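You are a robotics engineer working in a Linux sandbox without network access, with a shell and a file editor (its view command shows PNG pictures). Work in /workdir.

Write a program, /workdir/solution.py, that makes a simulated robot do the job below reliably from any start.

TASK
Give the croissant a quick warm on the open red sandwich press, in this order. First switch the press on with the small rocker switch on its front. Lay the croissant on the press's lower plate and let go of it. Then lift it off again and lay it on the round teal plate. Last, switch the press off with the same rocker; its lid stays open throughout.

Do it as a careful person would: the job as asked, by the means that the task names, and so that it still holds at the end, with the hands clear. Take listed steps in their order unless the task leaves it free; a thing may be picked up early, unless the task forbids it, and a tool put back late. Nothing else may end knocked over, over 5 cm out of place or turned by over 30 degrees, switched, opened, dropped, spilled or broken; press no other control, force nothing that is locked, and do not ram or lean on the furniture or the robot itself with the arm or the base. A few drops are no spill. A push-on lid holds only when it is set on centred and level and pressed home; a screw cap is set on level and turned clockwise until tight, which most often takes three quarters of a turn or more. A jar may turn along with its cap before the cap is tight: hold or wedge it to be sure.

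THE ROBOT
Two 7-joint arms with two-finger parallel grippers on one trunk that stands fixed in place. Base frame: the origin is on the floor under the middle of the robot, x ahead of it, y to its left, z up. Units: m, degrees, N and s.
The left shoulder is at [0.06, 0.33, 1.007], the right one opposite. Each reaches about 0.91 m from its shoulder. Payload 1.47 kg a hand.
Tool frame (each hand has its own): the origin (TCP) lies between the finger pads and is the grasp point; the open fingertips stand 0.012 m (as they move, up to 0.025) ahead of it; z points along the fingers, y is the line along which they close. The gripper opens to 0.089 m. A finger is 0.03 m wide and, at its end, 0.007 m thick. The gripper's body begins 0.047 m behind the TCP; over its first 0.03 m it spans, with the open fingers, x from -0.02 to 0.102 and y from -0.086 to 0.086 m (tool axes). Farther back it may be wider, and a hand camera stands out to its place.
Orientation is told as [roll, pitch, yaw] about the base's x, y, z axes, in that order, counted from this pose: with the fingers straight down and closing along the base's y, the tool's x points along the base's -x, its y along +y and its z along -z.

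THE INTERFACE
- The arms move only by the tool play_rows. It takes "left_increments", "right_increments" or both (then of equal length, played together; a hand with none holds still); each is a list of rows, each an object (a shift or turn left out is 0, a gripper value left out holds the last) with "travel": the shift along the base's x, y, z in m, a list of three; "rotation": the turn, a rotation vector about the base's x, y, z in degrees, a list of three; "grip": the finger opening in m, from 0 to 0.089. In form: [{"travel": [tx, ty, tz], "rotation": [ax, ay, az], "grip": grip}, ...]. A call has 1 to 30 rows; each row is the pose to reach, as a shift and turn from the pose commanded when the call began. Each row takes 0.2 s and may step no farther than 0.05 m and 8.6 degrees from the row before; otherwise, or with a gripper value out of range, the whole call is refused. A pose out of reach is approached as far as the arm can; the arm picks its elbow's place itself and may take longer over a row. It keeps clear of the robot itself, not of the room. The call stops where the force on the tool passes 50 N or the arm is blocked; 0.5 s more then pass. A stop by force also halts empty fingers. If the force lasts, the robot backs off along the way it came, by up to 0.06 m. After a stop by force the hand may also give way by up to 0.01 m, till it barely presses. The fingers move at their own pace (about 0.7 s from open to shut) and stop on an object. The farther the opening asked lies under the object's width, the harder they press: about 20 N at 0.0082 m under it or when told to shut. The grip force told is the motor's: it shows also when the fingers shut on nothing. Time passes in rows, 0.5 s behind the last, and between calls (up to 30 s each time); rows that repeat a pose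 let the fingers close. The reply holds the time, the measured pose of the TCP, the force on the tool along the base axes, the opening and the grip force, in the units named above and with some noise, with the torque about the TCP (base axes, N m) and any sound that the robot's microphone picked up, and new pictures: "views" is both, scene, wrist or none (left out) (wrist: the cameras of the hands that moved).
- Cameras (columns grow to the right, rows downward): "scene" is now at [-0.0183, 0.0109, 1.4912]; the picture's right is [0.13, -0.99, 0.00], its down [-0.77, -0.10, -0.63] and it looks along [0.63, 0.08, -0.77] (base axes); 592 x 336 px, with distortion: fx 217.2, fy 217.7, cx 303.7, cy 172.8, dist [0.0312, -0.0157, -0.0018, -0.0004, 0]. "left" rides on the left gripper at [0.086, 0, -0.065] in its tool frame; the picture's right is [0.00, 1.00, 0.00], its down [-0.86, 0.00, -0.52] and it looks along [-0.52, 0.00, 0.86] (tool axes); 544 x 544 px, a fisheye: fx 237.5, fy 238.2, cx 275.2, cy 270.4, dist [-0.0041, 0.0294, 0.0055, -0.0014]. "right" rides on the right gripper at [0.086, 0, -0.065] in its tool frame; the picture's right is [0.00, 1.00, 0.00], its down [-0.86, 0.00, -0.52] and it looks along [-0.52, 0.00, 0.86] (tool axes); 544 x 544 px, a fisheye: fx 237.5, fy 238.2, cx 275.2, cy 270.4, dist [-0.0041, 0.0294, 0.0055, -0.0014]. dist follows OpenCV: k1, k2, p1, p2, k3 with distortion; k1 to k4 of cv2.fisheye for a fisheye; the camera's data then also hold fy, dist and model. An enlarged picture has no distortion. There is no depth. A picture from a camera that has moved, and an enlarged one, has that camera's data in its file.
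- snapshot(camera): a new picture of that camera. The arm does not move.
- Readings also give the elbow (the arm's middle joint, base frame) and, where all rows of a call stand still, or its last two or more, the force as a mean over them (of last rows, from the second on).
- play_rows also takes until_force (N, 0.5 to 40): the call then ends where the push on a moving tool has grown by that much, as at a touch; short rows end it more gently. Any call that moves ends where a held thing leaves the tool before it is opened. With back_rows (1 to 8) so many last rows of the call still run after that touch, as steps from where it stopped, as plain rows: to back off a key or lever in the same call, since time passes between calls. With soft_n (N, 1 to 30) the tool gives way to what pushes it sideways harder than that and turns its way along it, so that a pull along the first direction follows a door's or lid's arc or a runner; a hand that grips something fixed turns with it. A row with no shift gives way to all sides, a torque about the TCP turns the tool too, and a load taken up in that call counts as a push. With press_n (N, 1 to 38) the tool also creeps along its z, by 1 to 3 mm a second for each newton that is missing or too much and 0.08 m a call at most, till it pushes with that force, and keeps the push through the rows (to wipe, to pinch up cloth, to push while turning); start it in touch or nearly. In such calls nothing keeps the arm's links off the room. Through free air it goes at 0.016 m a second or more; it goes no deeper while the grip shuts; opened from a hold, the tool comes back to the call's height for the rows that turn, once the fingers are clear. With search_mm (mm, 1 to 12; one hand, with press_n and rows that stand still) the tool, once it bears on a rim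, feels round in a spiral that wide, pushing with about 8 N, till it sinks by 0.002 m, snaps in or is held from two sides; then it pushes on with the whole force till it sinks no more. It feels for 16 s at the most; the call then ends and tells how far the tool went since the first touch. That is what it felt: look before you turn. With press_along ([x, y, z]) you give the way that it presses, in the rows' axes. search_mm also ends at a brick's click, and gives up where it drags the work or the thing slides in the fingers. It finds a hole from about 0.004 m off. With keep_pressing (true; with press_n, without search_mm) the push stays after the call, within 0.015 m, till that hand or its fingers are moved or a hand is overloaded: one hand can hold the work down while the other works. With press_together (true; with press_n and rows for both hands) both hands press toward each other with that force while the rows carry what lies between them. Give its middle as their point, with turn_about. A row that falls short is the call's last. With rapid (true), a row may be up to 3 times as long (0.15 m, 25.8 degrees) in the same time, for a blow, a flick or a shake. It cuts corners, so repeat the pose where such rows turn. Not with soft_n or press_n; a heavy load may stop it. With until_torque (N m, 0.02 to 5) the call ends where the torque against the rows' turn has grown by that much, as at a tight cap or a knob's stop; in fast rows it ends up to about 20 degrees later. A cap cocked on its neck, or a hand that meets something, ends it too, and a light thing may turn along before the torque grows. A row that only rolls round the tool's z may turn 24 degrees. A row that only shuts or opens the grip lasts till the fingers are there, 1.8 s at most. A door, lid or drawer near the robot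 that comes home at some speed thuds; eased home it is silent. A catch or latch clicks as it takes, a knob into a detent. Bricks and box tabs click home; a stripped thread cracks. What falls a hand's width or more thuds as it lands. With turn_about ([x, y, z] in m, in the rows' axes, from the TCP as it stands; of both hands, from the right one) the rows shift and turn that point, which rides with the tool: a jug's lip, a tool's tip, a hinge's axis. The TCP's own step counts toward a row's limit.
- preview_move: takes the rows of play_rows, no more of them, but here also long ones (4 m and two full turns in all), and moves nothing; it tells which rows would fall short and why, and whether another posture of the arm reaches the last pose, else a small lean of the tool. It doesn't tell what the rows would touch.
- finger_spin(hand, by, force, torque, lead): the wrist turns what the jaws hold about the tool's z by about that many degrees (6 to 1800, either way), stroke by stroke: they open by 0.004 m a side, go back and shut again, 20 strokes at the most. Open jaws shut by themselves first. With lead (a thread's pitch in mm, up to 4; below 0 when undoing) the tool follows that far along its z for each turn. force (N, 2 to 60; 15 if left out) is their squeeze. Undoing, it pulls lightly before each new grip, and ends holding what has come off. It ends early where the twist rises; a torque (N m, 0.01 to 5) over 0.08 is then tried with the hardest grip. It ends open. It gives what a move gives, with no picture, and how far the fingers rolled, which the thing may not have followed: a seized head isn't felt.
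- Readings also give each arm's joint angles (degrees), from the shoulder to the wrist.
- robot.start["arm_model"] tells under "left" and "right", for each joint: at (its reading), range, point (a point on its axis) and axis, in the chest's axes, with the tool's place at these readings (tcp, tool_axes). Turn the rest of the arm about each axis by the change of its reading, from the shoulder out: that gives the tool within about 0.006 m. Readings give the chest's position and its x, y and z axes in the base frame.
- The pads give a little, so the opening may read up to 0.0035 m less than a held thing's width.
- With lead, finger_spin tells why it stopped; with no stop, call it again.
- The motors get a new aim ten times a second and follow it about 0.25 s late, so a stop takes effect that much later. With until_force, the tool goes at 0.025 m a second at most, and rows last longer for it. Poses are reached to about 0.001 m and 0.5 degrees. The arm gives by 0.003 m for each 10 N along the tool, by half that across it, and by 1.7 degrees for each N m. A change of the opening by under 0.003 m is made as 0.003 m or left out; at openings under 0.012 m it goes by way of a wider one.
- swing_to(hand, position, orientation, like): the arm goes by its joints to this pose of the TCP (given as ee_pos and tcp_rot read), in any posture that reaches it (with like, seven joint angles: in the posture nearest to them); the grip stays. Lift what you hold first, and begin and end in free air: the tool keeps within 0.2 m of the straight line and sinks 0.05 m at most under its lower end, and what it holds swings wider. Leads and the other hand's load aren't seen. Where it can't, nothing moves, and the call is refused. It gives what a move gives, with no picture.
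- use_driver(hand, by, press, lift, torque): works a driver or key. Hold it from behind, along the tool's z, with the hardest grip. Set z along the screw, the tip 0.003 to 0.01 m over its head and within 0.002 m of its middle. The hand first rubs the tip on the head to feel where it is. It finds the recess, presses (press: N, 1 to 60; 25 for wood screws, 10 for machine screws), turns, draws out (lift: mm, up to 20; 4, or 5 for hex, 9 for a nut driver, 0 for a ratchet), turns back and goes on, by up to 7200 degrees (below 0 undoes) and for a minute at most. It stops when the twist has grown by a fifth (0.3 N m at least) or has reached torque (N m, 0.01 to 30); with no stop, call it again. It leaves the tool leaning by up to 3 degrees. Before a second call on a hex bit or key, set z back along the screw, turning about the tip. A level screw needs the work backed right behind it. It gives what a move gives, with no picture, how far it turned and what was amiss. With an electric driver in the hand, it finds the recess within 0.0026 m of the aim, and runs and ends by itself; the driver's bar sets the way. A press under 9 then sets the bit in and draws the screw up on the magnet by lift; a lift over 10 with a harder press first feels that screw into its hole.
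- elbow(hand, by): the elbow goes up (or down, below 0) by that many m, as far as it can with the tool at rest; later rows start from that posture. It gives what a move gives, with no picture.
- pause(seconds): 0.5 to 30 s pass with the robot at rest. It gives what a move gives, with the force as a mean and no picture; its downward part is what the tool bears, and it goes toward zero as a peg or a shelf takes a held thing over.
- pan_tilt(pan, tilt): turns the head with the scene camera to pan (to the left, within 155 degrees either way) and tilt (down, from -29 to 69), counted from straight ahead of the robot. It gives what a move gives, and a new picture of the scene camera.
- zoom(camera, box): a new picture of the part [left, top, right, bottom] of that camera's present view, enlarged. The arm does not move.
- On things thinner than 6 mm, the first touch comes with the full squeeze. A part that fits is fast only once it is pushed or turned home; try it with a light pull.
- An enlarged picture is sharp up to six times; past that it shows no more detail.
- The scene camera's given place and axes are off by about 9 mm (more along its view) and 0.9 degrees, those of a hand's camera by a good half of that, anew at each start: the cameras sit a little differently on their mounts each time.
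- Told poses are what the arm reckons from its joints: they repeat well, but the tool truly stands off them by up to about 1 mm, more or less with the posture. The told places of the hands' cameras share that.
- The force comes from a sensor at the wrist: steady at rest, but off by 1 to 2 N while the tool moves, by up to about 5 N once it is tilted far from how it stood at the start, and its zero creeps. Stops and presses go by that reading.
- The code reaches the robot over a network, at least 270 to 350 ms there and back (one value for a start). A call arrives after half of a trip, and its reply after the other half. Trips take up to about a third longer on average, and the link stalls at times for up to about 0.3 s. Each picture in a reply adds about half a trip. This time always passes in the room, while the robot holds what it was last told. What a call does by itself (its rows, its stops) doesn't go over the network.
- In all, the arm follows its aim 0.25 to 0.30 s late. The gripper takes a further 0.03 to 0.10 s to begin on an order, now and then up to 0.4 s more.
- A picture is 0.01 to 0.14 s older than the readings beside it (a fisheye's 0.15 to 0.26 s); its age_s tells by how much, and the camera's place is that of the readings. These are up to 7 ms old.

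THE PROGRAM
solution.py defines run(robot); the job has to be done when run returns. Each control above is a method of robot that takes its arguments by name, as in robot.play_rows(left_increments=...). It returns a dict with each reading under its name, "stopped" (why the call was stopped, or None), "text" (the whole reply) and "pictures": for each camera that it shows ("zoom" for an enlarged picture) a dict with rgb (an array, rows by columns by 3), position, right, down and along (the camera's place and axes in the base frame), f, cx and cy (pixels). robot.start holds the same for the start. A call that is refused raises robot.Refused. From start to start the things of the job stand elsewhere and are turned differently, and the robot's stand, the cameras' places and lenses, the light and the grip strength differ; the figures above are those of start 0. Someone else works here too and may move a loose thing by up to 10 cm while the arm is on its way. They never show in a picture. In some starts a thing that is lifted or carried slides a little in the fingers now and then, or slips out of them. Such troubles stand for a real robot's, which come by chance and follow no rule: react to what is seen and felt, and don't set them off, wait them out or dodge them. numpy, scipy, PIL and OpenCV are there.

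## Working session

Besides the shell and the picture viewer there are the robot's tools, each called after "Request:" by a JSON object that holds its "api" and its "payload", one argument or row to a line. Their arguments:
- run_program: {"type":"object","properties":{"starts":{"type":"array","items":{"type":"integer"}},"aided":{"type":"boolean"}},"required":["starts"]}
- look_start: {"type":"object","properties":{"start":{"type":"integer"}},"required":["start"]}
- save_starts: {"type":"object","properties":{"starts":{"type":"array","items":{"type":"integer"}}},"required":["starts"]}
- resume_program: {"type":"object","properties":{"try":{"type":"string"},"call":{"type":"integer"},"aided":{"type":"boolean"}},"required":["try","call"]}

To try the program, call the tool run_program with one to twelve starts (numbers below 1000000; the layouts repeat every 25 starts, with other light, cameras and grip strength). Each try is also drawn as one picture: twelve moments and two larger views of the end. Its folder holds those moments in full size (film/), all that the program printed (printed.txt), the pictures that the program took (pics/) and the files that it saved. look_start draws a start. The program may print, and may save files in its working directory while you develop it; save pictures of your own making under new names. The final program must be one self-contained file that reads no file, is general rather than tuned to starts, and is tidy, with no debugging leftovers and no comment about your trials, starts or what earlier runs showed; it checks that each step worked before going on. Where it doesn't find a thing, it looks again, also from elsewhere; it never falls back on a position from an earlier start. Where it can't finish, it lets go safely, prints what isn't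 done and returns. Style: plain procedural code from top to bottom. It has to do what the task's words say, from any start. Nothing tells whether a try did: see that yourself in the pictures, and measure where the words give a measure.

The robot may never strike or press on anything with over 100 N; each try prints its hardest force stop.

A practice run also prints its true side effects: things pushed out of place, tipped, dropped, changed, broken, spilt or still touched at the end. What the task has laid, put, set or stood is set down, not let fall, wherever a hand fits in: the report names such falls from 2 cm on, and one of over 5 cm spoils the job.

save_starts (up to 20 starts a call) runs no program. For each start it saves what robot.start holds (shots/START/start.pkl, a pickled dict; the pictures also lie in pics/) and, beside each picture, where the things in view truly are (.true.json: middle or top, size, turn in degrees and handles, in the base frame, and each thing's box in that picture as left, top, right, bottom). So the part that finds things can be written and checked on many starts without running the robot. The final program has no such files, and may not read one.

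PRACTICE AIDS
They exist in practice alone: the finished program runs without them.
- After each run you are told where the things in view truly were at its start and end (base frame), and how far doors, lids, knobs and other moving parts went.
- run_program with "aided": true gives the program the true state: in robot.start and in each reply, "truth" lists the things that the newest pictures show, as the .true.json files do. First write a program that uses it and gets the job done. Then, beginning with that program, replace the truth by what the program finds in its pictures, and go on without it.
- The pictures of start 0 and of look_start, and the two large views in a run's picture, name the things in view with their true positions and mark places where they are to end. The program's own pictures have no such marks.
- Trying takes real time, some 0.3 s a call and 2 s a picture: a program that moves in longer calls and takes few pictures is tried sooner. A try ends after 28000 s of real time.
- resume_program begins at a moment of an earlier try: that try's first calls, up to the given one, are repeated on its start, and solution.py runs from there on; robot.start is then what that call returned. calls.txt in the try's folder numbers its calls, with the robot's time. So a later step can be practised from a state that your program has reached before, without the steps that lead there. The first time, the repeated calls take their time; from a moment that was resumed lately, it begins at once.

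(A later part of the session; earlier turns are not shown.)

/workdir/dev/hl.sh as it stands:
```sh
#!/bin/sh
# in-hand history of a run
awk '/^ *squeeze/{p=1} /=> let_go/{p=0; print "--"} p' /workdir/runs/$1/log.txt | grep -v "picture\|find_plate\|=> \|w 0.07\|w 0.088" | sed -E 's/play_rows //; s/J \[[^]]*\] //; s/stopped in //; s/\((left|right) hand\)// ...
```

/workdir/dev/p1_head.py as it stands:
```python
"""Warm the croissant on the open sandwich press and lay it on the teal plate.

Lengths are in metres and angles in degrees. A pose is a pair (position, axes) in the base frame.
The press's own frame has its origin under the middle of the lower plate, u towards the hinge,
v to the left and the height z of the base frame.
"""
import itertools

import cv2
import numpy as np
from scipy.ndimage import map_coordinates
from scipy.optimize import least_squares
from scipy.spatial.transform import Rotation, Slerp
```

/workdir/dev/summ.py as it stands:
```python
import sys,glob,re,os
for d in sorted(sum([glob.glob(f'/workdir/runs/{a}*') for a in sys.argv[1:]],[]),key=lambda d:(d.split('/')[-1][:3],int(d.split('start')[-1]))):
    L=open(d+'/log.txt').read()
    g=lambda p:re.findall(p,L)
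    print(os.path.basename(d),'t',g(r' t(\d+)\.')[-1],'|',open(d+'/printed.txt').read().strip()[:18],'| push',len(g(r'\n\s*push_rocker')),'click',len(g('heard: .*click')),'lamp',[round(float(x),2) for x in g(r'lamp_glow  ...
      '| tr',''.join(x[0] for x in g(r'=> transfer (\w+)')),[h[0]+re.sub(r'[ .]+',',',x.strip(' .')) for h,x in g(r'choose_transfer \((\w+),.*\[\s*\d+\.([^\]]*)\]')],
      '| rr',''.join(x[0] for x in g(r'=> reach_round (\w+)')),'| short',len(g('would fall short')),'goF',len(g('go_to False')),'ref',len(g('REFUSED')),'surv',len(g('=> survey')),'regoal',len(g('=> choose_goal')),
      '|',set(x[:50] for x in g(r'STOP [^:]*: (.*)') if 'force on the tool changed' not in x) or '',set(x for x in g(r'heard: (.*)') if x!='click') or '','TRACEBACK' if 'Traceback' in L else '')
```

```bash
cd /workdir/dev && for d in $(ls /workdir/runs | grep ^018); do echo == $d; ./hl.sh $d | grep "^#" | sed -E 's/<[^>]*>//; s/ t[0-9.]+ / /; s/ (left|right) / /; s/F \[[^,]*,[^,]*, /z/; s/\] w / w/; s/STOP row [0-9]+ : //; s/foot/f/' | cut -c1-70 | grep -v pause | awk '{printf "%s | ", $0} END {print ""}' | sed -E 's/#[0-9]+ //g; s/  +/ /g' ; done
```

```text
== 018_start10
n1 z1.9 w0.057 3.2 C[5, 0, -9] y1 t0 f0.9 | n5 z-0.9 w0.057 3.1 C[5, -1, -12] y1 t4 f0.913 LEFT | n1 z-1.2 w0.057 2.9 C[5, 0, -12] y1 t4 f0.915 | n28 z-0.8 w0.057 3.3 C[5, 0, -11] y-8 t4 f0.974 | n7 z-1.0 w0.057 3.3 C[5, 0, -11] y-10 t4 f0.973 | n16 z-0.5 w0.057 3.6 C[6, 0, -10] y-10 t4 f0.957 force | n1 z2.0 w0.0549 5.1 C[9, 0, -10] y-10 t0 f0.958 | n5 z-0.7 w0.0549 5.2 C[8, 0, -10] y-10 t0 f0.977 | n19 z-0.4 w0.0549 4.6 C[8, 0, -10] y19 t0 f0.924 | n15 z0.7 w0.0549 5.7 C[8, 1, -10] y19 t0 f0.905 force | 
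== 018_start11
n1 z2.5 w0.0573 3.6 C[3, 0, -9] y66 t0 f0.9 | n5 z-0.8 w0.0573 3.1 C[3, 0, -9] y66 t0 f0.919 | n25 z-0.4 w0.0573 2.7 C[3, 0, -9] y0 t0 f0.976 | n14 z0.6 w0.0573 3.0 C[3, 0, -9] y0 t0 f0.958 force | n1 z1.2 w0.0573 2.9 C[7, 1, -10] y0 t0 f0.958 | n5 z-1.8 w0.0573 3.2 C[6, 1, -10] y0 t0 f0.977 | n21 z-1.6 w0.0573 3.1 C[7, 0, -10] y10 t1 f0.924 | n15 z-0.5 w0.0573 3.1 C[7, 0, -10] y10 t0 f0.906 force | 
== 018_start12
n1 z2.1 w0.0572 3.6 C[6, 0, -9] y-116 t0 f0.9 | n5 z-1.0 w0.0572 3.0 C[6, 1, -9] y-116 t0 f0.919 | n28 z-0.6 w0.0564 3.7 C[5, 0, -16] y-140 t8 f0.964 | n10 z-0.4 w0.0564 3.3 C[6, 0, -16] y-150 t8 f0.962 | n16 z-0.8 w0.056 3.8 C[5, 0, -15] y-151 t7 f0.956 force | n7 z0.0 w0.056 3.5 C[5, 0, -13] y-151 t8 f0.955 force | n1 z1.6 w0.0572 2.6 C[11, 0, -12] y-152 t0 f0.958 | n5 z-0.9 w0.0572 2.6 C[11, 0, -12] y-152 t0 f0.977 | n22 z-0.9 w0.0572 2.7 C[11, 0, -12] y-141 t0 f0.924 | n16 z0.4 w0.0572 3.0 C[11, 0, -11] y-141 t0 f0.906 force | 
== 018_start14
n1 z2.3 w0.0571 4.0 C[4, 0, -9] y156 t0 f0.9 | n5 z-0.7 w0.0571 2.9 C[3, 0, -10] y156 t0 f0.919 | n27 z-0.6 w0.0571 2.8 C[3, 0, -9] y-180 t0 f0.975 | n15 z0.4 w0.0571 2.6 C[4, 0, -10] y-180 t0 f0.958 force | n1 z1.9 w0.0571 3.3 C[7, 0, -11] y180 t0 f0.958 | n5 z-1.1 w0.0571 3.0 C[7, -1, -10] y180 t0 f0.977 | n22 z-0.9 w0.0571 2.8 C[7, -1, -11] y-169 t0 f0.924 | n16 z-0.1 w0.0571 3.5 C[8, 0, -10] y-169 t0 f0.906 force | 
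== 018_start16
n1 z1.6 w0.0572 3.9 C[5, 0, -10] y-66 t0 f0.9 | n5 z-0.6 w0.0572 3.1 C[4, 0, -10] y-66 t0 f0.92 | n20 z-0.4 w0.0572 2.5 C[5, 0, -10] y-31 t0 f0.976 | n15 z0.4 w0.0572 3.0 C[4, 0, -9] y-31 t0 f0.958 force | n1 z2.2 w0.0572 3.9 C[4, 0, -10] y-31 t0 f0.958 | n5 z-0.5 w0.0572 3.3 C[4, 0, -10] y-31 t0 f0.977 | n21 z-0.7 w0.0572 3.3 C[4, 0, -10] y-1 t0 f0.924 | n15 z0.1 w0.0572 3.4 C[4, 1, -9] y-1 t0 f0.906 force | 
== 018_start2
n1 z2.2 w0.0572 3.8 C[4, 0, -10] y9 t0 f0.9 | n5 z-0.8 w0.0572 3.6 C[4, 0, -9] y9 t0 f0.919 | n28 z-1.1 w0.0572 3.6 C[5, -1, -9] y-9 t1 f0.978 | n2 z-1.0 w0.0572 3.0 C[5, -1, -9] y-11 t0 f0.977 | n15 z0.4 w0.0572 3.2 C[4, -1, -9] y-10 t0 f0.958 force | n1 z-0.1 w0.0572 3.3 C[6, 0, -11] y-11 t0 f0.958 | n5 z-3.1 w0.0572 3.1 C[7, 0, -10] y-11 t0 f0.977 | n22 z-3.5 w0.0572 3.9 C[7, 0, -11] y9 t2 f0.921 | n15 z-3.2 w0.0572 2.8 C[7, 0, -10] y9 t2 f0.903 force | 
== 018_start3
n1 z3.3 w0.0573 4.2 C[8, 0, -9] y57 t0 f0.9 | n5 z0.3 w0.0573 3.2 C[8, 0, -9] y57 t0 f0.919 | n23 z0.2 w0.0573 3.1 C[7, 0, -9] y30 t0 f0.978 | n15 z1.3 w0.0573 3.0 C[7, 0, -9] y30 t0 f0.958 force | n1 z2.5 w0.0573 3.4 C[8, 1, -10] y30 t0 f0.958 | n5 z0.3 w0.0573 3.0 C[8, 0, -10] y30 t0 f0.977 | n24 z0.3 w0.0573 3.6 C[7, 0, -10] y39 t1 f0.924 | n15 z1.6 w0.0573 2.9 C[8, 0, -10] y39 t0 f0.905 force | 
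== 018_start4
n1 z1.6 w0.0579 3.6 C[10, 2, -12] y3 t0 f0.9 | n5 z-0.6 w0.0579 3.2 C[10, 3, -12] y3 t0 f0.919 | n22 z-0.5 w0.0576 3.1 C[11, 2, -12] y-7 t1 f0.976 | n16 z0.0 w0.0576 3.8 C[11, 2, -12] y-6 t0 f0.958 force | n1 z1.7 w0.0576 3.4 C[8, -1, -11] y-5 t0 f0.958 | n5 z-1.1 w0.0576 3.2 C[7, -1, -11] y-5 t0 f0.977 | n20 z-0.9 w0.0576 3.2 C[8, 0, -11] y9 t0 f0.924 | n15 z0.0 w0.0576 3.1 C[7, 0, -10] y9 t0 f0.906 force | 
== 018_start6
n1 z1.2 w0.0589 7.3 C[10, -1, -10] y13 t1 f0.899 | n5 z-0.7 w0.0568 3.5 C[11, -4, -17] y10 t10 f0.903 | n27 z-0.4 w0.0568 3.4 C[11, -3, -17] y-6 t10 f0.959 | n15 z-0.6 w0.0568 3.1 C[10, -3, -16] y-6 t6 f0.956 force | n8 z-0.6 w0.0568 3.0 C[11, -3, -14] y-6 t7 f0.955 force | n1 z2.3 w0.0573 2.7 C[7, 0, -10] y-6 t0 f0.958 | n5 z-0.6 w0.0573 2.9 C[7, 0, -10] y-6 t0 f0.977 | n21 z-0.4 w0.0573 3.3 C[7, 0, -9] y9 t1 f0.924 | n15 z0.6 w0.0573 2.9 C[7, 0, -9] y9 t0 f0.906 force | 
== 018_start7
n1 z1.5 w0.0568 3.0 C[8, -2, -10] y173 t1 f0.9 | n5 z-0.6 w0.0568 2.7 C[8, -2, -10] y173 t1 f0.919 | n27 z-0.6 w0.0568 2.7 C[8, -1, -10] y179 t1 f0.978 | n15 z-0.6 w0.0568 2.8 C[8, -1, -8] y179 t0 f0.958 force | n1 z2.4 w0.0571 3.1 C[7, 0, -11] y179 t0 f0.958 | n5 z-0.6 w0.0571 3.2 C[7, 0, -11] y179 t0 f0.977 | n21 z-0.3 w0.0571 3.0 C[7, 0, -10] y-169 t1 f0.924 | n15 z0.3 w0.0571 3.6 C[7, 0, -10] y-169 t0 f0.906 force | 
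== 018_start8
n1 z3.8 w0.0568 4.4 C[11, -2, -11] y-104 t2 f0.899 | n5 z0.8 w0.0568 4.1 C[11, -3, -10] y-104 t2 f0.919 | n28 z1.1 w0.0568 3.7 C[11, -2, -10] y-139 t2 f0.979 | n10 z1.3 w0.0568 4.2 C[11, -2, -10] y-151 t1 f0.978 | n16 z2.0 w0.0568 4.0 C[11, -2, -10] y-151 t3 f0.957 force | n1 z3.1 w0.0571 3.7 C[8, 0, -10] y-150 t0 f0.958 | n5 z0.6 w0.0571 3.1 C[8, 0, -9] y-150 t0 f0.977 | n23 z0.9 w0.0571 3.5 C[7, 0, -10] y-140 t0 f0.924 | n14 z2.5 w0.0571 3.3 C[8, 0, -10] y-140 t0 f0.906 | 
== 018_start9
n1 z2.5 w0.0572 3.6 C[5, 0, -9] y143 t0 f0.9 | n5 z-0.6 w0.0572 3.3 C[5, 1, -8] y143 t0 f0.92 | n21 z-0.5 w0.0572 3.3 C[6, 1, -8] y-169 t1 f0.976 | n15 z0.5 w0.0572 3.4 C[5, 0, -8] y-169 t0 f0.958 force | n1 z1.7 w0.0572 2.7 C[4, 0, -10] y-170 t0 f0.958 | n5 z-1.0 w0.0572 2.5 C[4, 0, -10] y-170 t0 f0.977 | n23 z-1.4 w0.0572 2.8 C[4, 0, -9] y-139 t0 f0.924 | n1 z-0.6 w0.0572 3.1 C[3, 1, -9] y-139 t1 f0.925 | n16 z0.5 w0.0572 3.0 C[4, 1, -9] y-139 t0 f0.906 force | 
```

Request:
{"api": "run_program", "payload": {
  "starts": [17,19,20,21,23,24,15,18,22,13],
  "aided": true
}}

```text
start 17: the program ran to its end; ended at 189 s after 94 calls; force stops 0; side effects: none; picture: runs/019_start17/film.png
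truly, at the start (base frame, m): sandwich press switch middle [0.749, -0.21, 0.928], turned to -7.0 degrees (shut -7.0, open 7.0); croissant middle [0.64, -0.24, 0.927], turned -106.0 degrees; second sandwich press plate top [0.869, -0.1, 0.958], turned -90.0 degrees; teal plate middle [0.878, 0.184, 0.908], turned 86.0 degrees
truly, at the end (base frame, m): sandwich press switch middle [0.749, -0.21, 0.928], turned to -7.0 degrees (shut -7.0, open 7.0); croissant middle [0.879, 0.188, 0.933], turned -171.0 degrees; second sandwich press plate top [0.869, -0.1, 0.958], turned -90.0 degrees; teal plate middle [0.878, 0.184, 0.908], turned 86.0 degrees; toaster browning dial middle [0.721, 0.37, 0.938], turned to 100.0 degrees (shut 0.0, open 250.0); toaster cancel button middle [0.725, 0.43, 0.938], slid to -0.0 (shut 0.0, open 0.002)
truly, parts that move: sandwich press switch turns from -7 (shut) to 7 (open) degrees: -7 at the start, -7 to 7 on the way, -7 at the end; toaster browning dial turns from 0 (shut) to 250 (open) degrees: 100 at the start, 100 to 100 on the way, 100 at the end; toaster cancel button slides from 0 (shut) to 2 (open) mm: -0 at the start, -0 to -0 on the way, -0 at the end; toaster lever slides from 0 (shut) to 76 (open) mm: -0 at the start, -0 to -0 on the way, -0 at the end; sandwich press plate turns from 0 (shut) to 100 (open) degrees: 100 at the start, 100 to 100 on the way, 100 at the end; napkin drawer slides from 0 (shut) to 420 (open) mm: -0 at the start, -0 to -0 on the way, -0 at the end
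The croissant was warmed and lies on the teal plate; the press is off.

start 19: the program ran to its end; ended at 190 s after 93 calls; force stops 0; side effects: none; picture: runs/019_start19/film.png
truly, at the start (base frame, m): sandwich press switch middle [0.749, -0.16, 0.928], turned to -7.0 degrees (shut -7.0, open 7.0); croissant middle [0.931, -0.337, 0.927], turned 160.0 degrees; second sandwich press plate top [0.869, -0.05, 0.958], turned -90.0 degrees; teal plate middle [0.766, 0.242, 0.908], turned 82.0 degrees
truly, at the end (base frame, m): sandwich press switch middle [0.749, -0.16, 0.928], turned to -7.0 degrees (shut -7.0, open 7.0); croissant middle [0.765, 0.234, 0.933], turned -180.0 degrees; second sandwich press plate top [0.869, -0.05, 0.958], turned -90.0 degrees; teal plate middle [0.766, 0.242, 0.908], turned 82.0 degrees; toaster browning dial middle [0.721, 0.42, 0.938], turned to 100.0 degrees (shut 0.0, open 250.0); toaster cancel button middle [0.725, 0.48, 0.938], slid to -0.0 (shut 0.0, open 0.002)
truly, parts that move: sandwich press switch turns from -7 (shut) to 7 (open) degrees: -7 at the start, -7 to 7 on the way, -7 at the end; toaster browning dial turns from 0 (shut) to 250 (open) degrees: 100 at the start, 100 to 100 on the way, 100 at the end; toaster lever slides from 0 (shut) to 76 (open) mm: -0 at the start, -0 to -0 on the way, -0 at the end; sandwich press plate turns from 0 (shut) to 100 (open) degrees: 100 at the start, 100 to 100 on the way, 100 at the end; toaster cancel button slides from 0 (shut) to 2 (open) mm: -0 at the start, -0 to -0 on the way, -0 at the end; mini oven door turns from 0 (shut) to 88 (open) degrees: -0 at the start, -0 to -0 on the way, -0 at the end; napkin drawer slides from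 0 (shut) to 420 (open) mm: -0 at the start, -0 to -0 on the way, -0 at the end
The croissant was warmed and lies on the teal plate; the press is off.

start 20: the program ran to its end; ended at 203 s after 100 calls; force stops 0; side effects: none; picture: runs/019_start20/film.png
truly, at the start (base frame, m): sandwich press switch middle [0.699, -0.11, 0.928], turned to -7.0 degrees (shut -7.0, open 7.0); croissant middle [0.614, -0.371, 0.927], turned -59.0 degrees; second sandwich press plate top [0.819, 0.0, 0.958], turned -90.0 degrees; teal plate middle [0.734, 0.289, 0.908], turned 173.0 degrees
truly, at the end (base frame, m): sandwich press switch middle [0.699, -0.11, 0.928], turned to -7.0 degrees (shut -7.0, open 7.0); croissant middle [0.734, 0.29, 0.933], turned 9.0 degrees; second sandwich press plate top [0.819, 0.0, 0.958], turned -90.0 degrees; teal plate middle [0.734, 0.289, 0.908], turned 173.0 degrees; toaster browning dial middle [0.672, 0.47, 0.938], turned to 100.0 degrees (shut 0.0, open 250.0); mini oven door middle [0.697, -0.611, 1.043], turned to -0.0 degrees (shut 0.0, open 88.0); toaster cancel button middle [0.675, 0.53, 0.938], slid to -0.0 (shut 0.0, open 0.002)
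truly, parts that move: sandwich press switch turns from -7 (shut) to 7 (open) degrees: -7 at the start, -7 to 7 on the way, -7 at the end; toaster browning dial turns from 0 (shut) to 250 (open) degrees: 100 at the start, 100 to 100 on the way, 100 at the end; toaster cancel button slides from 0 (shut) to 2 (open) mm: -0 at the start, -0 to -0 on the way, -0 at the end; mini oven door turns from 0 (shut) to 88 (open) degrees: -0 at the start, -0 to -0 on the way, -0 at the end; toaster lever slides from 0 (shut) to 76 (open) mm: -0 at the start, -0 to -0 on the way, -0 at the end; sandwich press plate turns from 0 (shut) to 100 (open) degrees: 100 at the start, 100 to 100 on the way, 100 at the end; utensil drawer slides from 0 (shut) to 420 (open) mm: 0 at the start, 0 to 0 on the way, 0 at the end; napkin drawer slides from 0 (shut) to 420 (open) mm: -0 at the start, -0 to -0 on the way, -0 at the end
The croissant was warmed and lies on the teal plate; the press is off.

start 21: the program ran to its end; ended at 177 s after 87 calls; force stops 0; side effects: none; picture: runs/019_start21/film.png
truly, at the start (base frame, m): sandwich press switch middle [0.749, -0.16, 0.928], turned to -7.0 degrees (shut -7.0, open 7.0); croissant middle [0.855, -0.304, 0.927], turned 39.0 degrees; second sandwich press plate top [0.869, -0.05, 0.958], turned -90.0 degrees; teal plate middle [0.678, 0.23, 0.908], turned 15.0 degrees
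truly, at the end (base frame, m): sandwich press switch middle [0.749, -0.16, 0.928], turned to -7.0 degrees (shut -7.0, open 7.0); croissant middle [0.673, 0.228, 0.933], turned 39.0 degrees; second sandwich press plate top [0.869, -0.05, 0.958], turned -90.0 degrees; teal plate middle [0.678, 0.23, 0.908], turned 15.0 degrees; toaster browning dial middle [0.721, 0.42, 0.938], turned to 100.0 degrees (shut 0.0, open 250.0); toaster cancel button middle [0.725, 0.48, 0.938], slid to -0.0 (shut 0.0, open 0.002)
truly, parts that move: sandwich press switch turns from -7 (shut) to 7 (open) degrees: -7 at the start, -7 to 7 on the way, -7 at the end; toaster browning dial turns from 0 (shut) to 250 (open) degrees: 100 at the start, 100 to 100 on the way, 100 at the end; toaster cancel button slides from 0 (shut) to 2 (open) mm: -0 at the start, -0 to -0 on the way, -0 at the end; toaster lever slides from 0 (shut) to 76 (open) mm: -0 at the start, -0 to -0 on the way, -0 at the end; sandwich press plate turns from 0 (shut) to 100 (open) degrees: 100 at the start, 100 to 100 on the way, 100 at the end; mini oven door turns from 0 (shut) to 88 (open) degrees: -0 at the start, -0 to -0 on the way, -0 at the end; napkin drawer slides from 0 (shut) to 420 (open) mm: -0 at the start, -0 to -0 on the way, -0 at the end
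The croissant was warmed and lies on the teal plate; the press is off.

start 23: the program ran to its end; ended at 245 s after 122 calls; force stops 0; side effects: none; picture: runs/019_start23/film.png
truly, at the start (base frame, m): sandwich press switch middle [0.699, -0.16, 0.928], turned to -7.0 degrees (shut -7.0, open 7.0); croissant middle [0.632, -0.55, 0.927], turned 90.0 degrees; second sandwich press plate top [0.819, -0.05, 0.958], turned -90.0 degrees; teal plate middle [0.734, 0.229, 0.908], turned -170.0 degrees
truly, at the end (base frame, m): sandwich press switch middle [0.699, -0.16, 0.928], turned to -7.0 degrees (shut -7.0, open 7.0); croissant middle [0.733, 0.224, 0.933], turned -179.0 degrees; second sandwich press plate top [0.819, -0.05, 0.958], turned -90.0 degrees; teal plate middle [0.734, 0.229, 0.908], turned -170.0 degrees; toaster browning dial middle [0.671, 0.42, 0.938], turned to 100.0 degrees (shut 0.0, open 250.0); mini oven door middle [0.697, -0.661, 1.043], turned to -0.0 degrees (shut 0.0, open 88.0); toaster lever middle [0.781, 0.45, 1.026], slid to -0.0 (shut 0.0, open 0.076)
truly, parts that move: sandwich press switch turns from -7 (shut) to 7 (open) degrees: -7 at the start, -7 to 7 on the way, -7 at the end; toaster browning dial turns from 0 (shut) to 250 (open) degrees: 100 at the start, 100 to 100 on the way, 100 at the end; toaster cancel button slides from 0 (shut) to 2 (open) mm: -0 at the start, -0 to -0 on the way, -0 at the end; toaster lever slides from 0 (shut) to 76 (open) mm: -0 at the start, -0 to -0 on the way, -0 at the end; mini oven door turns from 0 (shut) to 88 (open) degrees: -0 at the start, -0 to -0 on the way, -0 at the end; sandwich press plate turns from 0 (shut) to 100 (open) degrees: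 100 at the start, 100 to 100 on the way, 100 at the end; utensil drawer slides from 0 (shut) to 420 (open) mm: 0 at the start, 0 to 0 on the way, 0 at the end; mini oven timer dial turns from 0 (shut) to 270 (open) degrees: 0 at the start, 0 to 0 on the way, 0 at the end
The croissant was warmed and lies on the teal plate; the press is off.

start 24: the program ran to its end; ended at 170 s after 87 calls; force stops 0; side effects: none; picture: runs/019_start24/film.png
truly, at the start (base frame, m): sandwich press switch middle [0.749, -0.21, 0.928], turned to -7.0 degrees (shut -7.0, open 7.0); croissant middle [0.723, -0.364, 0.927], turned -73.0 degrees; second sandwich press plate top [0.869, -0.1, 0.958], turned -90.0 degrees; teal plate middle [0.654, 0.184, 0.908], turned -75.0 degrees
truly, at the end (base frame, m): sandwich press switch middle [0.749, -0.21, 0.928], turned to -7.0 degrees (shut -7.0, open 7.0); croissant middle [0.651, 0.176, 0.933], turned 29.0 degrees; second sandwich press plate top [0.869, -0.1, 0.958], turned -90.0 degrees; teal plate middle [0.654, 0.184, 0.908], turned -75.0 degrees; toaster browning dial middle [0.721, 0.37, 0.938], turned to 100.0 degrees (shut 0.0, open 250.0); toaster cancel button middle [0.725, 0.43, 0.938], slid to -0.0 (shut 0.0, open 0.002)
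truly, parts that move: sandwich press switch turns from -7 (shut) to 7 (open) degrees: -7 at the start, -7 to 7 on the way, -7 at the end; toaster browning dial turns from 0 (shut) to 250 (open) degrees: 100 at the start, 100 to 100 on the way, 100 at the end; toaster cancel button slides from 0 (shut) to 2 (open) mm: -0 at the start, -0 to -0 on the way, -0 at the end; toaster lever slides from 0 (shut) to 76 (open) mm: -0 at the start, -0 to -0 on the way, -0 at the end; sandwich press plate turns from 0 (shut) to 100 (open) degrees: 100 at the start, 100 to 100 on the way, 100 at the end; mini oven door turns from 0 (shut) to 88 (open) degrees: -0 at the start, -0 to -0 on the way, -0 at the end; napkin drawer slides from 0 (shut) to 420 (open) mm: -0 at the start, -0 to -0 on the way, -0 at the end
The croissant was warmed and lies on the teal plate; the press is off.

start 15: the program ran to its end; ended at 204 s after 100 calls; force stops 0; side effects: none; picture: runs/019_start15/film.png
truly, at the start (base frame, m): sandwich press switch middle [0.699, -0.11, 0.928], turned to -7.0 degrees (shut -7.0, open 7.0); croissant middle [0.599, -0.334, 0.927], turned -178.0 degrees; second sandwich press plate top [0.819, 0.0, 0.958], turned -90.0 degrees; teal plate middle [0.707, 0.283, 0.908], turned -16.0 degrees
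truly, at the end (base frame, m): sandwich press switch middle [0.699, -0.11, 0.928], turned to -7.0 degrees (shut -7.0, open 7.0); croissant middle [0.705, 0.28, 0.933], turned -180.0 degrees; second sandwich press plate top [0.819, 0.0, 0.958], turned -90.0 degrees; teal plate middle [0.707, 0.283, 0.908], turned -16.0 degrees; toaster browning dial middle [0.671, 0.47, 0.938], turned to 100.0 degrees (shut 0.0, open 250.0); mini oven door middle [0.697, -0.611, 1.043], turned to -0.0 degrees (shut 0.0, open 88.0); toaster cancel button middle [0.675, 0.53, 0.938], slid to -0.0 (shut 0.0, open 0.002)
truly, parts that move: sandwich press switch turns from -7 (shut) to 7 (open) degrees: -7 at the start, -7 to 7 on the way, -7 at the end; toaster browning dial turns from 0 (shut) to 250 (open) degrees: 100 at the start, 100 to 100 on the way, 100 at the end; mini oven door turns from 0 (shut) to 88 (open) degrees: -0 at the start, -0 to -0 on the way, -0 at the end; toaster cancel button slides from 0 (shut) to 2 (open) mm: -0 at the start, -0 to -0 on the way, -0 at the end; toaster lever slides from 0 (shut) to 76 (open) mm: -0 at the start, -0 to -0 on the way, -0 at the end; sandwich press plate turns from 0 (shut) to 100 (open) degrees: 100 at the start, 100 to 100 on the way, 100 at the end; utensil drawer slides from 0 (shut) to 420 (open) mm: 0 at the start, 0 to 0 on the way, 0 at the end; napkin drawer slides from 0 (shut) to 420 (open) mm: -0 at the start, -0 to -0 on the way, -0 at the end
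The croissant was warmed and lies on the teal plate; the press is off.

start 18: the program ran to its end; ended at 190 s after 95 calls; force stops 0; side effects: none; picture: runs/019_start18/film.png
truly, at the start (base frame, m): sandwich press switch middle [0.699, -0.11, 0.928], turned to -7.0 degrees (shut -7.0, open 7.0); croissant middle [0.569, -0.276, 0.927], turned -25.0 degrees; second sandwich press plate top [0.819, 0.0, 0.958], turned -90.0 degrees; teal plate middle [0.786, 0.278, 0.908], turned -169.0 degrees
truly, at the end (base frame, m): sandwich press switch middle [0.699, -0.11, 0.928], turned to -7.0 degrees (shut -7.0, open 7.0); croissant middle [0.789, 0.274, 0.933], turned 20.0 degrees; second sandwich press plate top [0.819, 0.0, 0.958], turned -90.0 degrees; teal plate middle [0.786, 0.278, 0.908], turned -169.0 degrees; toaster browning dial middle [0.671, 0.47, 0.938], turned to 100.0 degrees (shut 0.0, open 250.0); mini oven door middle [0.697, -0.611, 1.043], turned to -0.0 degrees (shut 0.0, open 88.0)
truly, parts that move: sandwich press switch turns from -7 (shut) to 7 (open) degrees: -7 at the start, -7 to 7 on the way, -7 at the end; toaster browning dial turns from 0 (shut) to 250 (open) degrees: 100 at the start, 100 to 100 on the way, 100 at the end; mini oven door turns from 0 (shut) to 88 (open) degrees: -0 at the start, -0 to -0 on the way, -0 at the end; toaster cancel button slides from 0 (shut) to 2 (open) mm: -0 at the start, -0 to -0 on the way, -0 at the end; sandwich press plate turns from 0 (shut) to 100 (open) degrees: 100 at the start, 100 to 100 on the way, 100 at the end; toaster lever slides from 0 (shut) to 76 (open) mm: -0 at the start, -0 to -0 on the way, -0 at the end; napkin drawer slides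 from 0 (shut) to 420 (open) mm: -0 at the start, -0 to -0 on the way, -0 at the end
The croissant was warmed and lies on the teal plate; the press is off.

start 22: the program ran to its end; ended at 193 s after 93 calls; force stops 0; side effects: none; picture: runs/019_start22/film.png
truly, at the start (base frame, m): sandwich press switch middle [0.699, -0.11, 0.928], turned to -7.0 degrees (shut -7.0, open 7.0); croissant middle [0.607, -0.124, 0.927], turned 109.0 degrees; second sandwich press plate top [0.819, 0.0, 0.958], turned -90.0 degrees; teal plate middle [0.789, 0.294, 0.908], turned -7.0 degrees; mini oven door middle [0.697, -0.611, 1.043], turned to -0.0 degrees (shut 0.0, open 88.0); mini oven temperature dial middle [0.683, -0.831, 1.092], turned to -0.0 degrees (shut 0.0, open 270.0); mini oven timer dial middle [0.683, -0.831, 0.994], turned to 0.0 degrees (shut 0.0, open 270.0)
truly, at the end (base frame, m): sandwich press switch middle [0.699, -0.11, 0.928], turned to -7.0 degrees (shut -7.0, open 7.0); croissant middle [0.792, 0.3, 0.933], turned -160.0 degrees; second sandwich press plate top [0.819, 0.0, 0.958], turned -90.0 degrees; teal plate middle [0.789, 0.294, 0.908], turned -7.0 degrees; toaster browning dial middle [0.672, 0.47, 0.938], turned to 100.0 degrees (shut 0.0, open 250.0); mini oven door middle [0.697, -0.611, 1.043], turned to -0.0 degrees (shut 0.0, open 88.0); toaster cancel button middle [0.675, 0.53, 0.938], slid to -0.0 (shut 0.0, open 0.002)
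truly, parts that move: sandwich press switch turns from -7 (shut) to 7 (open) degrees: -7 at the start, -7 to 7 on the way, -7 at the end; mini oven door turns from 0 (shut) to 88 (open) degrees: -0 at the start, -0 to -0 on the way, -0 at the end; mini oven temperature dial turns from 0 (shut) to 270 (open) degrees: -0 at the start, -0 to -0 on the way, -0 at the end; mini oven timer dial turns from 0 (shut) to 270 (open) degrees: 0 at the start, 0 to 0 on the way, 0 at the end; toaster browning dial turns from 0 (shut) to 250 (open) degrees: 100 at the start, 100 to 100 on the way, 100 at the end; toaster cancel button slides from 0 (shut) to 2 (open) mm: -0 at the start, -0 to -0 on the way, -0 at the end; toaster lever slides from 0 (shut) to 76 (open) mm: -0 at the start, -0 to -0 on the way, -0 at the end; sandwich press plate turns from 0 (shut) to 100 (open) degrees: 100 at the start, 100 to 100 on the way, 100 at the end
The croissant was warmed and lies on the teal plate; the press is off.

start 13: the program ran to its end; ended at 191 s after 96 calls; force stops 0; side effects: none; picture: runs/019_start13/film.png
truly, at the start (base frame, m): sandwich press switch middle [0.699, -0.11, 0.928], turned to -7.0 degrees (shut -7.0, open 7.0); croissant middle [0.845, -0.322, 0.927], turned -82.0 degrees; second sandwich press plate top [0.819, 0.0, 0.958], turned -90.0 degrees; teal plate middle [0.593, 0.28, 0.908], turned 101.0 degrees
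truly, at the end (base frame, m): sandwich press switch middle [0.699, -0.11, 0.928], turned to -7.0 degrees (shut -7.0, open 7.0); croissant middle [0.597, 0.276, 0.933], turned -11.0 degrees; second sandwich press plate top [0.819, 0.0, 0.958], turned -90.0 degrees; teal plate middle [0.593, 0.28, 0.908], turned 101.0 degrees; toaster browning dial middle [0.671, 0.47, 0.938], turned to 100.0 degrees (shut 0.0, open 250.0); mini oven door middle [0.697, -0.611, 1.043], turned to -0.0 degrees (shut 0.0, open 88.0); toaster cancel button middle [0.675, 0.53, 0.938], slid to -0.0 (shut 0.0, open 0.002)
truly, parts that move: sandwich press switch turns from -7 (shut) to 7 (open) degrees: -7 at the start, -7 to 7 on the way, -7 at the end; toaster browning dial turns from 0 (shut) to 250 (open) degrees: 100 at the start, 100 to 100 on the way, 100 at the end; toaster cancel button slides from 0 (shut) to 2 (open) mm: -0 at the start, -0 to -0 on the way, -0 at the end; mini oven door turns from 0 (shut) to 88 (open) degrees: -0 at the start, -0 to -0 on the way, -0 at the end; toaster lever slides from 0 (shut) to 76 (open) mm: -0 at the start, -0 to -0 on the way, -0 at the end; sandwich press plate turns from 0 (shut) to 100 (open) degrees: 100 at the start, 100 to 100 on the way, 100 at the end; utensil drawer slides from 0 (shut) to 420 (open) mm: 0 at the start, 0 to 0 on the way, 0 at the end; napkin drawer slides from 0 (shut) to 420 (open) mm: -0 at the start, -0 to -0 on the way, -0 at the end
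The croissant was warmed and lies on the teal plate; the press is off.
```

```bash
cd /workdir/dev && python3 summ.py 019; cat > hs.sh <<'E'
#!/bin/sh
# compact in-hand history for all runs with this prefix
for d in $(ls /workdir/runs | grep "^$1"); do echo "== $d"; /workdir/dev/hl.sh $d | grep "^#" | grep -v pause | sed -E 's/<[^>]*>//; s/ t[0-9.]+ / /; s/ (left|right) / /; s/F \[[^,]*,[^,]*, /z/; s/\] w 0\.0/ w/; s/STOP row [0-9]+ : //; s/foot0?/f/; s/, /,/g; s/ y-?[0-9]+//' | cut -c1-70 | awk '{printf "%s | ", $0} END {print ""}' | sed -E 's/#[0-9]+ //g; s/  +/ /g' ; done
E
chmod +x hs.sh; ./hs.sh 019
```

```text
019_start13 t 191 | The croissant was  | push 2 click 2 lamp [0.44, 0.02] | tr TT ['r42,10,20', 'l42,0,0'] | rr TT | short 0 goF 0 ref 0 surv 1 regoal 1 |   
019_start15 t 203 | The croissant was  | push 2 click 2 lamp [0.33, 0.01] | tr FTT ['r42,0,0', 'r42,0,0', 'l42,0,0'] | rr FTT | short 0 goF 0 ref 0 surv 1 regoal 0 |   
019_start17 t 189 | The croissant was  | push 2 click 2 lamp [0.38, 0.0] | tr TT ['r49,10,0', 'l55,0,0'] | rr TT | short 0 goF 0 ref 0 surv 1 regoal 0 |   
019_start18 t 189 | The croissant was  | push 2 click 2 lamp [0.35, 0.01] | tr TT ['l42,0,0', 'l42,0,0'] | rr TT | short 0 goF 0 ref 0 surv 1 regoal 0 |   
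019_start19 t 189 | The croissant was  | push 2 click 2 lamp [0.34, 0.01] | tr TT ['r55,10,0', 'l55,0,0'] | rr TT | short 0 goF 0 ref 0 surv 1 regoal 0 |   
019_start20 t 203 | The croissant was  | push 2 click 2 lamp [0.6, 0.01] | tr FTT ['r42,0,0', 'r42,0,0', 'l42,0,0'] | rr FTT | short 0 goF 0 ref 0 surv 1 regoal 0 |   
019_start21 t 176 | The croissant was  | push 2 click 2 lamp [0.52, 0.01] | tr TT ['r49,-10,0', 'r49,0,0'] | rr TT | short 0 goF 0 ref 0 surv 1 regoal 0 |   
019_start22 t 192 | The croissant was  | push 2 click 2 lamp [0.47, 0.01] | tr TT ['l42,0,0', 'l42,0,0'] | rr TT | short 0 goF 0 ref 0 surv 1 regoal 0 |   
019_start23 t 245 | The croissant was  | push 2 click 2 lamp [0.4, 0.01] | tr FFTT ['r55,10,10', 'r49,10,20', 'r49,10,10', 'l49,0,0'] | rr FTTT | short 0 goF 0 ref 0 surv 1 regoal 0 | {'the held thing left the tool; the commanded pose i'}  
019_start24 t 170 | The croissant was  | push 2 click 2 lamp [0.33, 0.0] | tr TT ['r42,0,0', 'r42,0,0'] | rr TT | short 0 goF 0 ref 0 surv 1 regoal 0 |   
== 019_start13
n1 z2.9 w576 6.1 C[9,2,-11] t0 f.9 | n5 z-0.3 w564 3.3 C[8,3,-13] t11 f.904 | n25 z-0.6 w564 3.3 C[7,2,-13] t11 f.962 | n15 z0.2 w564 3.5 C[8,1,-12] t10 f.949 force | n1 z1.2 w571 3.5 C[4,0,-10] t0 f.958 | n5 z-1.1 w571 3.4 C[3,0,-10] t0 f.977 | n26 z-0.9 w571 2.9 C[3,0,-10] t0 f.924 | n1 z-1.1 w571 3.1 C[3,0,-10] t0 f.924 | n15 z-0.7 w571 3.7 C[3,0,-10] t0 f.906 force | 
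== 019_start15
n1 z3.3 w571 4.4 C[7,-1,-9] t0 f.9 | n5 z-1.0 w571 3.2 C[7,-1,-9] t0 f.919 | n28 z-0.2 w571 3.2 C[7,0,-10] t0 f.979 | n6 z-0.5 w571 3.0 C[7,0,-9] t0 f.977 | n15 z0.3 w571 3.7 C[7,-1,-9] t0 f.958 force | n1 z3.8 w571 2.8 C[5,0,-10] t0 f.958 | n5 z0.9 w571 3.2 C[5,0,-10] t0 f.978 | n22 z0.3 w571 3.8 C[5,0,-10] t0 f.924 | n15 z1.4 w571 3.1 C[5,1,-9] t0 f.906 force | 
== 019_start17
n1 z1.9 w572 3.7 C[11,2,-11] t0 f.9 | n5 z-1.1 w572 2.8 C[11,2,-11] t0 f.92 | n22 z-0.6 w572 3.2 C[11,2,-12] t1 f.976 | n15 z0.3 w572 3.1 C[12,2,-12] t1 f.958 force | n1 z3.7 w572 3.6 C[11,0,-11] t0 f.958 | n5 z1.2 w572 2.9 C[11,-1,-11] t0 f.977 | n19 z1.1 w572 3.4 C[11,0,-12] t2 f.922 | n15 z2.1 w572 2.5 C[10,-1,-12] t1 f.904 force | 
== 019_start18
n1 z1.8 w573 3.5 C[4,0,-9] t0 f.9 | n5 z-0.5 w573 3.0 C[4,-1,-9] t0 f.919 | n28 z-0.2 w573 3.5 C[4,0,-10] t0 f.979 | n1 z-0.8 w573 3.1 C[4,0,-9] t0 f.977 | n15 z0.6 w573 3.2 C[4,-1,-9] t0 f.958 force | n1 z2.2 w577 3.8 C[3,-1,-10] t0 f.958 | n5 z-1.3 w573 3.3 C[2,-1,-11] t0 f.976 | n19 z-0.6 w573 3.3 C[2,-1,-13] t4 f.918 | n15 z0.9 w573 3.2 C[2,-1,-13] t4 f.904 force | 
== 019_start19
n1 z1.5 w572 3.3 C[11,2,-10] t0 f.9 | n5 z-0.5 w572 2.1 C[11,2,-10] t0 f.919 | n25 z-0.7 w572 2.9 C[11,2,-10] t0 f.977 | n15 z0.7 w572 2.7 C[11,3,-10] t1 f.958 force | n1 z1.7 w572 3.4 C[10,0,-12] t0 f.958 | n5 z-1.1 w572 3.1 C[10,0,-12] t0 f.977 | n20 z-0.9 w572 3.2 C[10,0,-12] t0 f.923 | n15 z-0.2 w572 3.4 C[10,1,-12] t0 f.906 force | 
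== 019_start20
n1 z2.4 w572 4.0 C[3,0,-9] t0 f.9 | n5 z-1.2 w581 6.8 C[3,0,-9] t1 f.918 | n26 z-0.6 w568 3.3 C[2,0,-15] t9 f.968 | n15 z0.4 w568 2.5 C[3,1,-14] t9 f.955 force | n7 z0.0 w568 2.6 C[2,1,-13] t10 f.954 force | n1 z2.3 w572 3.8 C[4,1,-10] t0 f.958 | n5 z-0.7 w572 3.0 C[3,0,-10] t0 f.976 | n22 z-1.1 w572 3.5 C[3,0,-10] t1 f.924 | n15 z-0.3 w572 3.2 C[3,0,-9] t0 f.906 force | 
== 019_start21
n1 z1.4 w573 2.7 C[10,-2,-11] t1 f.9 | n5 z-0.6 w573 2.7 C[10,-2,-11] t1 f.92 | n18 z-0.7 w573 3.1 C[10,-2,-11] t1 f.978 | n15 z0.3 w573 2.8 C[10,-2,-10] t1 f.958 force | n1 z2.3 w573 3.3 C[9,0,-12] t0 f.958 | n5 z-0.9 w573 3.2 C[8,0,-12] t0 f.976 | n26 z-0.2 w573 3.0 C[8,0,-11] t0 f.923 | n15 z0.2 w573 3.1 C[9,0,-11] t0 f.906 force | 
== 019_start22
n1 z2.7 w548 5.8 C[6,2,-9] t0 f.9 | n5 z-0.8 w548 5.4 C[6,1,-9] t0 f.919 | n19 z-0.7 w548 5.1 C[6,3,-9] t0 f.977 | n15 z0.7 w548 5.6 C[6,2,-9] t0 f.958 force | n1 z1.6 w568 3.6 C[4,2,-10] t0 f.958 | n5 z-0.9 w568 3.6 C[4,2,-10] t0 f.977 | n20 z-0.7 w568 3.0 C[6,2,-10] t1 f.924 | n15 z0.0 w568 3.8 C[5,3,-9] t0 f.906 force | 
== 019_start23
n1 z2.9 w581 6.2 C[11,1,-12] t0 f.9 | n5 z-0.6 w577 4.4 C[11,1,-12] t1 f.918 | n28 z-0.2 w555 0.0 C[51,-14,-30] t0 f.9 LEFT | n1 z2.7 w577 5.0 C[10,2,-11] t0 f.9 | n5 z-0.6 w573 4.1 C[10,1,-9] t0 f.92 | n28 z-0.2 w573 3.5 C[10,1,-9] t0 f.981 | n9 z-0.1 w573 3.4 C[10,1,-10] t1 f.978 | n15 z0.8 w573 3.9 C[10,2,-10] t1 f.958 force | n1 z1.9 w573 3.6 C[7,0,-11] t0 f.958 | n5 z-0.8 w573 2.8 C[7,-1,-11] t0 f.977 | n21 z-0.9 w573 2.8 C[7,0,-11] t0 f.924 | n15 z0.4 w573 3.4 C[7,0,-10] t0 f.906 force | 
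== 019_start24
n1 z1.8 w574 3.6 C[6,1,-9] t0 f.9 | n5 z-0.9 w574 3.3 C[6,1,-10] t0 f.918 | n22 z-0.6 w574 3.2 C[6,-1,-9] t1 f.977 | n15 z0.3 w574 3.3 C[6,0,-9] t0 f.958 force | n1 z1.9 w574 3.3 C[4,-1,-10] t0 f.958 | n5 z-0.8 w574 3.3 C[4,-1,-10] t0 f.976 | n25 z-0.6 w574 3.4 C[5,-1,-9] t0 f.924 | n15 z0.6 w574 3.3 C[5,0,-9] t0 f.906 force | 
```

```bash
cd /workdir/dev && grep -h REFUSED /workdir/runs/01[89]*/log.txt; cat t_plan.py
```

```text
#89 swing_to REFUSED it found no way there; nothing moved
exec(open('p1_head.py').read()+open('p2_see.py').read()+open('p3_plan.py').read())
import json,time,sys
G=grid([0, 180], [0, 15, 25, 35, 42, 49, 55], [-27, -20, -10, 0, 10, 20, 27], [-20, -10, 0, 10, 20])
def layout(s):
    T={}
    for c in ['scene','left','right']:
        for t in json.load(open(f'../shots/{s}/pics/000_{c}.true.json'))['things']: T[t['name']]=t
    pp=T['second sandwich press plate']
    w={'press':(np.array(pp['top'][:2]+[0.]),turn('z',pp['yaw']+90)),'plate':np.array(T['teal plate']['centre'][:2]+[PLATE_WELL]),'neighbours':[(-0.122,-0.44),(-0.145,0.41)]}
    return w,(np.array(T['croissant']['centre']),turn('z',T['croissant']['yaw']))
def desc(w,o):
    return '%.1f %s g%s -> %s h%d'%(o[0],o[1][0],G[o[2]][1:].astype(int),(to_frame(w['press'],o[3][0])[:2]*1000).round().astype(int),wrap(heading_of(o[3][1][:,0])+G[o[2]][0]))
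if __name__=='__main__':
  for s in range(25):
    w,c=layout(s); t0=time.time()
    gg=grill_goals(w); o=transfer_options(w,c,gg); t1=time.time()
    if not o: print(s,'NONE',np.min(gg[1]),[np.min(grasp_costs(w,h,[c])) for h in HANDS]); continue
    o2=transfer_options(w,o[0][3],plate_goals(w))
    rr=[]
    for a,oo in ((c,o[0]),(o[0][3],o2[0])):
        _,h,g,goal=oo
        A=grasp_pose(a,g);B=grasp_pose(goal,g)
        balls=np.vstack([hand_balls(0.06),croissant_balls((to_frame(A,a[0]),A[1].T@a[1]))])
        r=find_route(w,h,(A[0]+CARRY_HEIGHT*UP,A[1]),(B[0]+CARRY_HEIGHT*UP,B[1]),balls,low=True)
        rr.append(r and round(max(p[0][2] for p in r),3))
    print(s,desc(w,o[0]),'|',desc(w,o2[0]),rr,'%.1fs %.1fs'%(t1-t0,time.time()-t1))
```

```bash
cd /workdir/dev && python3 - <<'E'
import pickle,glob,numpy as np
for r in ['018_start7','018_start9','019_start15','019_start20','019_start23']:
    D=pickle.load(open(f'/workdir/runs/{r}/data.pkl','rb')); last=None; out=[]
    for d in D:
        c=d['truth'].get('croissant')
        if c and (last is None or np.linalg.norm(np.array(c['centre'])-last)>0.01):
            last=np.array(c['centre']); out.append((d['n'],d['stack'][-4:-2],c['centre'],c['yaw']))
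    print(r); [print('  ',o) for o in out[:3]]
E
tail -12 /workdir/runs/018_start12/log.txt | cut -c1-200; grep -n "choose_goal" -B8 -A3 /workdir/runs/018_start9/log.txt | cut -c1-170 | head -30; grep "find_plate" /workdir/runs/018_start9/log.txt | sed -E 's/.*fit:/fit /' | tr '\n' ';'
```

```text
018_start7
   (3, ['survey', 'look'], [0.644, -0.39, 0.927], 175.0)
   (34, ['reach_round', 'look'], [0.701, -0.419, 0.927], 174.0)
   (54, ['find_again', 'look'], [0.793, -0.05, 0.985], 179.0)
018_start9
   (3, ['survey', 'look'], [0.608, -0.339, 0.927], 143.0)
   (34, ['reach_round', 'look'], [0.649, -0.276, 0.927], 143.0)
   (54, ['find_again', 'look'], [0.814, -0.05, 0.985], -169.0)
019_start15
   (3, ['survey', 'look'], [0.599, -0.334, 0.927], -178.0)
   (34, ['reach_round', 'look'], [0.551, -0.405, 0.927], 177.0)
   (55, ['find_again', 'look'], [0.794, 0.0, 0.985], -179.0)
019_start20
   (3, ['survey', 'look'], [0.614, -0.371, 0.927], -59.0)
   (34, ['reach_round', 'look'], [0.685, -0.327, 0.927], -58.0)
   (55, ['find_again', 'look'], [0.791, -0.004, 0.985], -1.0)
019_start23
   (3, ['survey', 'look'], [0.632, -0.55, 0.927], 90.0)
   (58, ['find_again', 'look'], [0.64, -0.497, 0.927], 95.0)
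   (77, ['find_again', 'look'], [0.814, -0.048, 0.985], 161.0)
    #86 picture right
    camera_shift {shift:[0.0002, -0.0003, -0.0006] fit:0.96789056}  
    find_press {frame:<[0.8198, -0.0488, -0.0] [-1, 0, 0]> fit:0.8958068} ERR [0.8, 1.2] 
    find_rocker -0.11  
    find_plate {middle:[0.7117, 0.235, 0.906] fit:0.625} ERR [1.7, 5.0] 
    find_croissant {frame:<[0.7145, 0.244, 0.933] [-141, 0, 0]> fit:0.9007 cost:0.2225} ERR [3.5, 9.0, -0.0] 0.1 
  => inspect_press pic  
  lamp_glow 0.007167697  
=> switch_press True  
  #88 t173.3 play_rows right n16 <[0.3792, -0.4205, 1.2201] [5, -45, 180]> F [0.3, 0.8, -0.3] w 0.0888 0.2 J [135, 55, -174, 134, 38, 69, -49]  
go_to True  
#89 swing_to REFUSED it found no way there; nothing moved
166-    => squeeze True  
167-    lift  right
168-      #68 t122.7 play_rows right n5 <[0.8104, -0.052, 1.0137] [10, -42, 180]> F [-0.1, 0.3, -1.0] w 0.0572 2.5 J [-7, 52, 50, 65, -66, 44, 43] C[4, 0, -10] y-170 t0 f
169-    => lift True  
170-    carry_to  right 402 <[0.6718, 0.2386, 0.933] [-140, 0, 0]> plate_goals
171-      #69 t128.4 play_rows right n23 <[0.6678, 0.235, 0.9604] [40, -42, 180]> F [0.3, -0.4, -1.4] w 0.0572 2.8 J [18, 64, 55, 56, -69, 42, 32] C[4, 0, -9] y-139 t0 fo
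172-      #70 picture right
173-      find_plate {middle:[0.6611, 0.2354, 0.906] fit:0.5} ERR [-2.9, 1.4] 
174:      choose_goal  right 402 ([36..<[0.6611, 0.2354, 0.933] [-10, 0, 0]>],arr)
175:      => choose_goal <[0.6611, 0.2354, 0.933] [-140, 0, 0]>  
176-      #72 t130.7 play_rows right n1 <[0.6579, 0.2321, 0.962] [40, -42, -180]> F [-0.1, -0.2, -0.6] w 0.0572 3.1 J [16, 62, 55, 60, -69, 41, 34] C[3, 1, -9] y-139 t1 f
177-      #73 picture right
178-      find_plate {middle:[0.6621, 0.2331, 0.906] fit:0.5} ERR [-1.9, -0.9] 
fit 1} ERR [4.8, 5.2] ;fit 0.8056} ERR [9.8, 24.5] ;fit 1} ERR [0.2, -18.6] ;fit 0.9167} ERR [2.1, 1.3] ;fit 0.5694} ERR [3.9, 0.7] ;fit 0.5556} ERR [3.7, -0.7] ;    find_plate None  ;fit 0.5556} ERR [2.7, -1.4] ;      find_plate None  ;      find_plate None  ;      find_plate None  ;fit 0.4722} ERR [7.8, 4.6] ;fit 0.5} ERR [9.7, 6.4] ;fit 0.5} ERR [-2.9, 1.4] ;fit 0.5} ERR [-1.9, -0.9] ;fit 0.8333} ERR [1.3, -1.4] ;fit 0.5833} ERR [4.9, 1.0] ;    find_plate None  ;fit 0.5694} ERR [3.5, 0.4] ;
```

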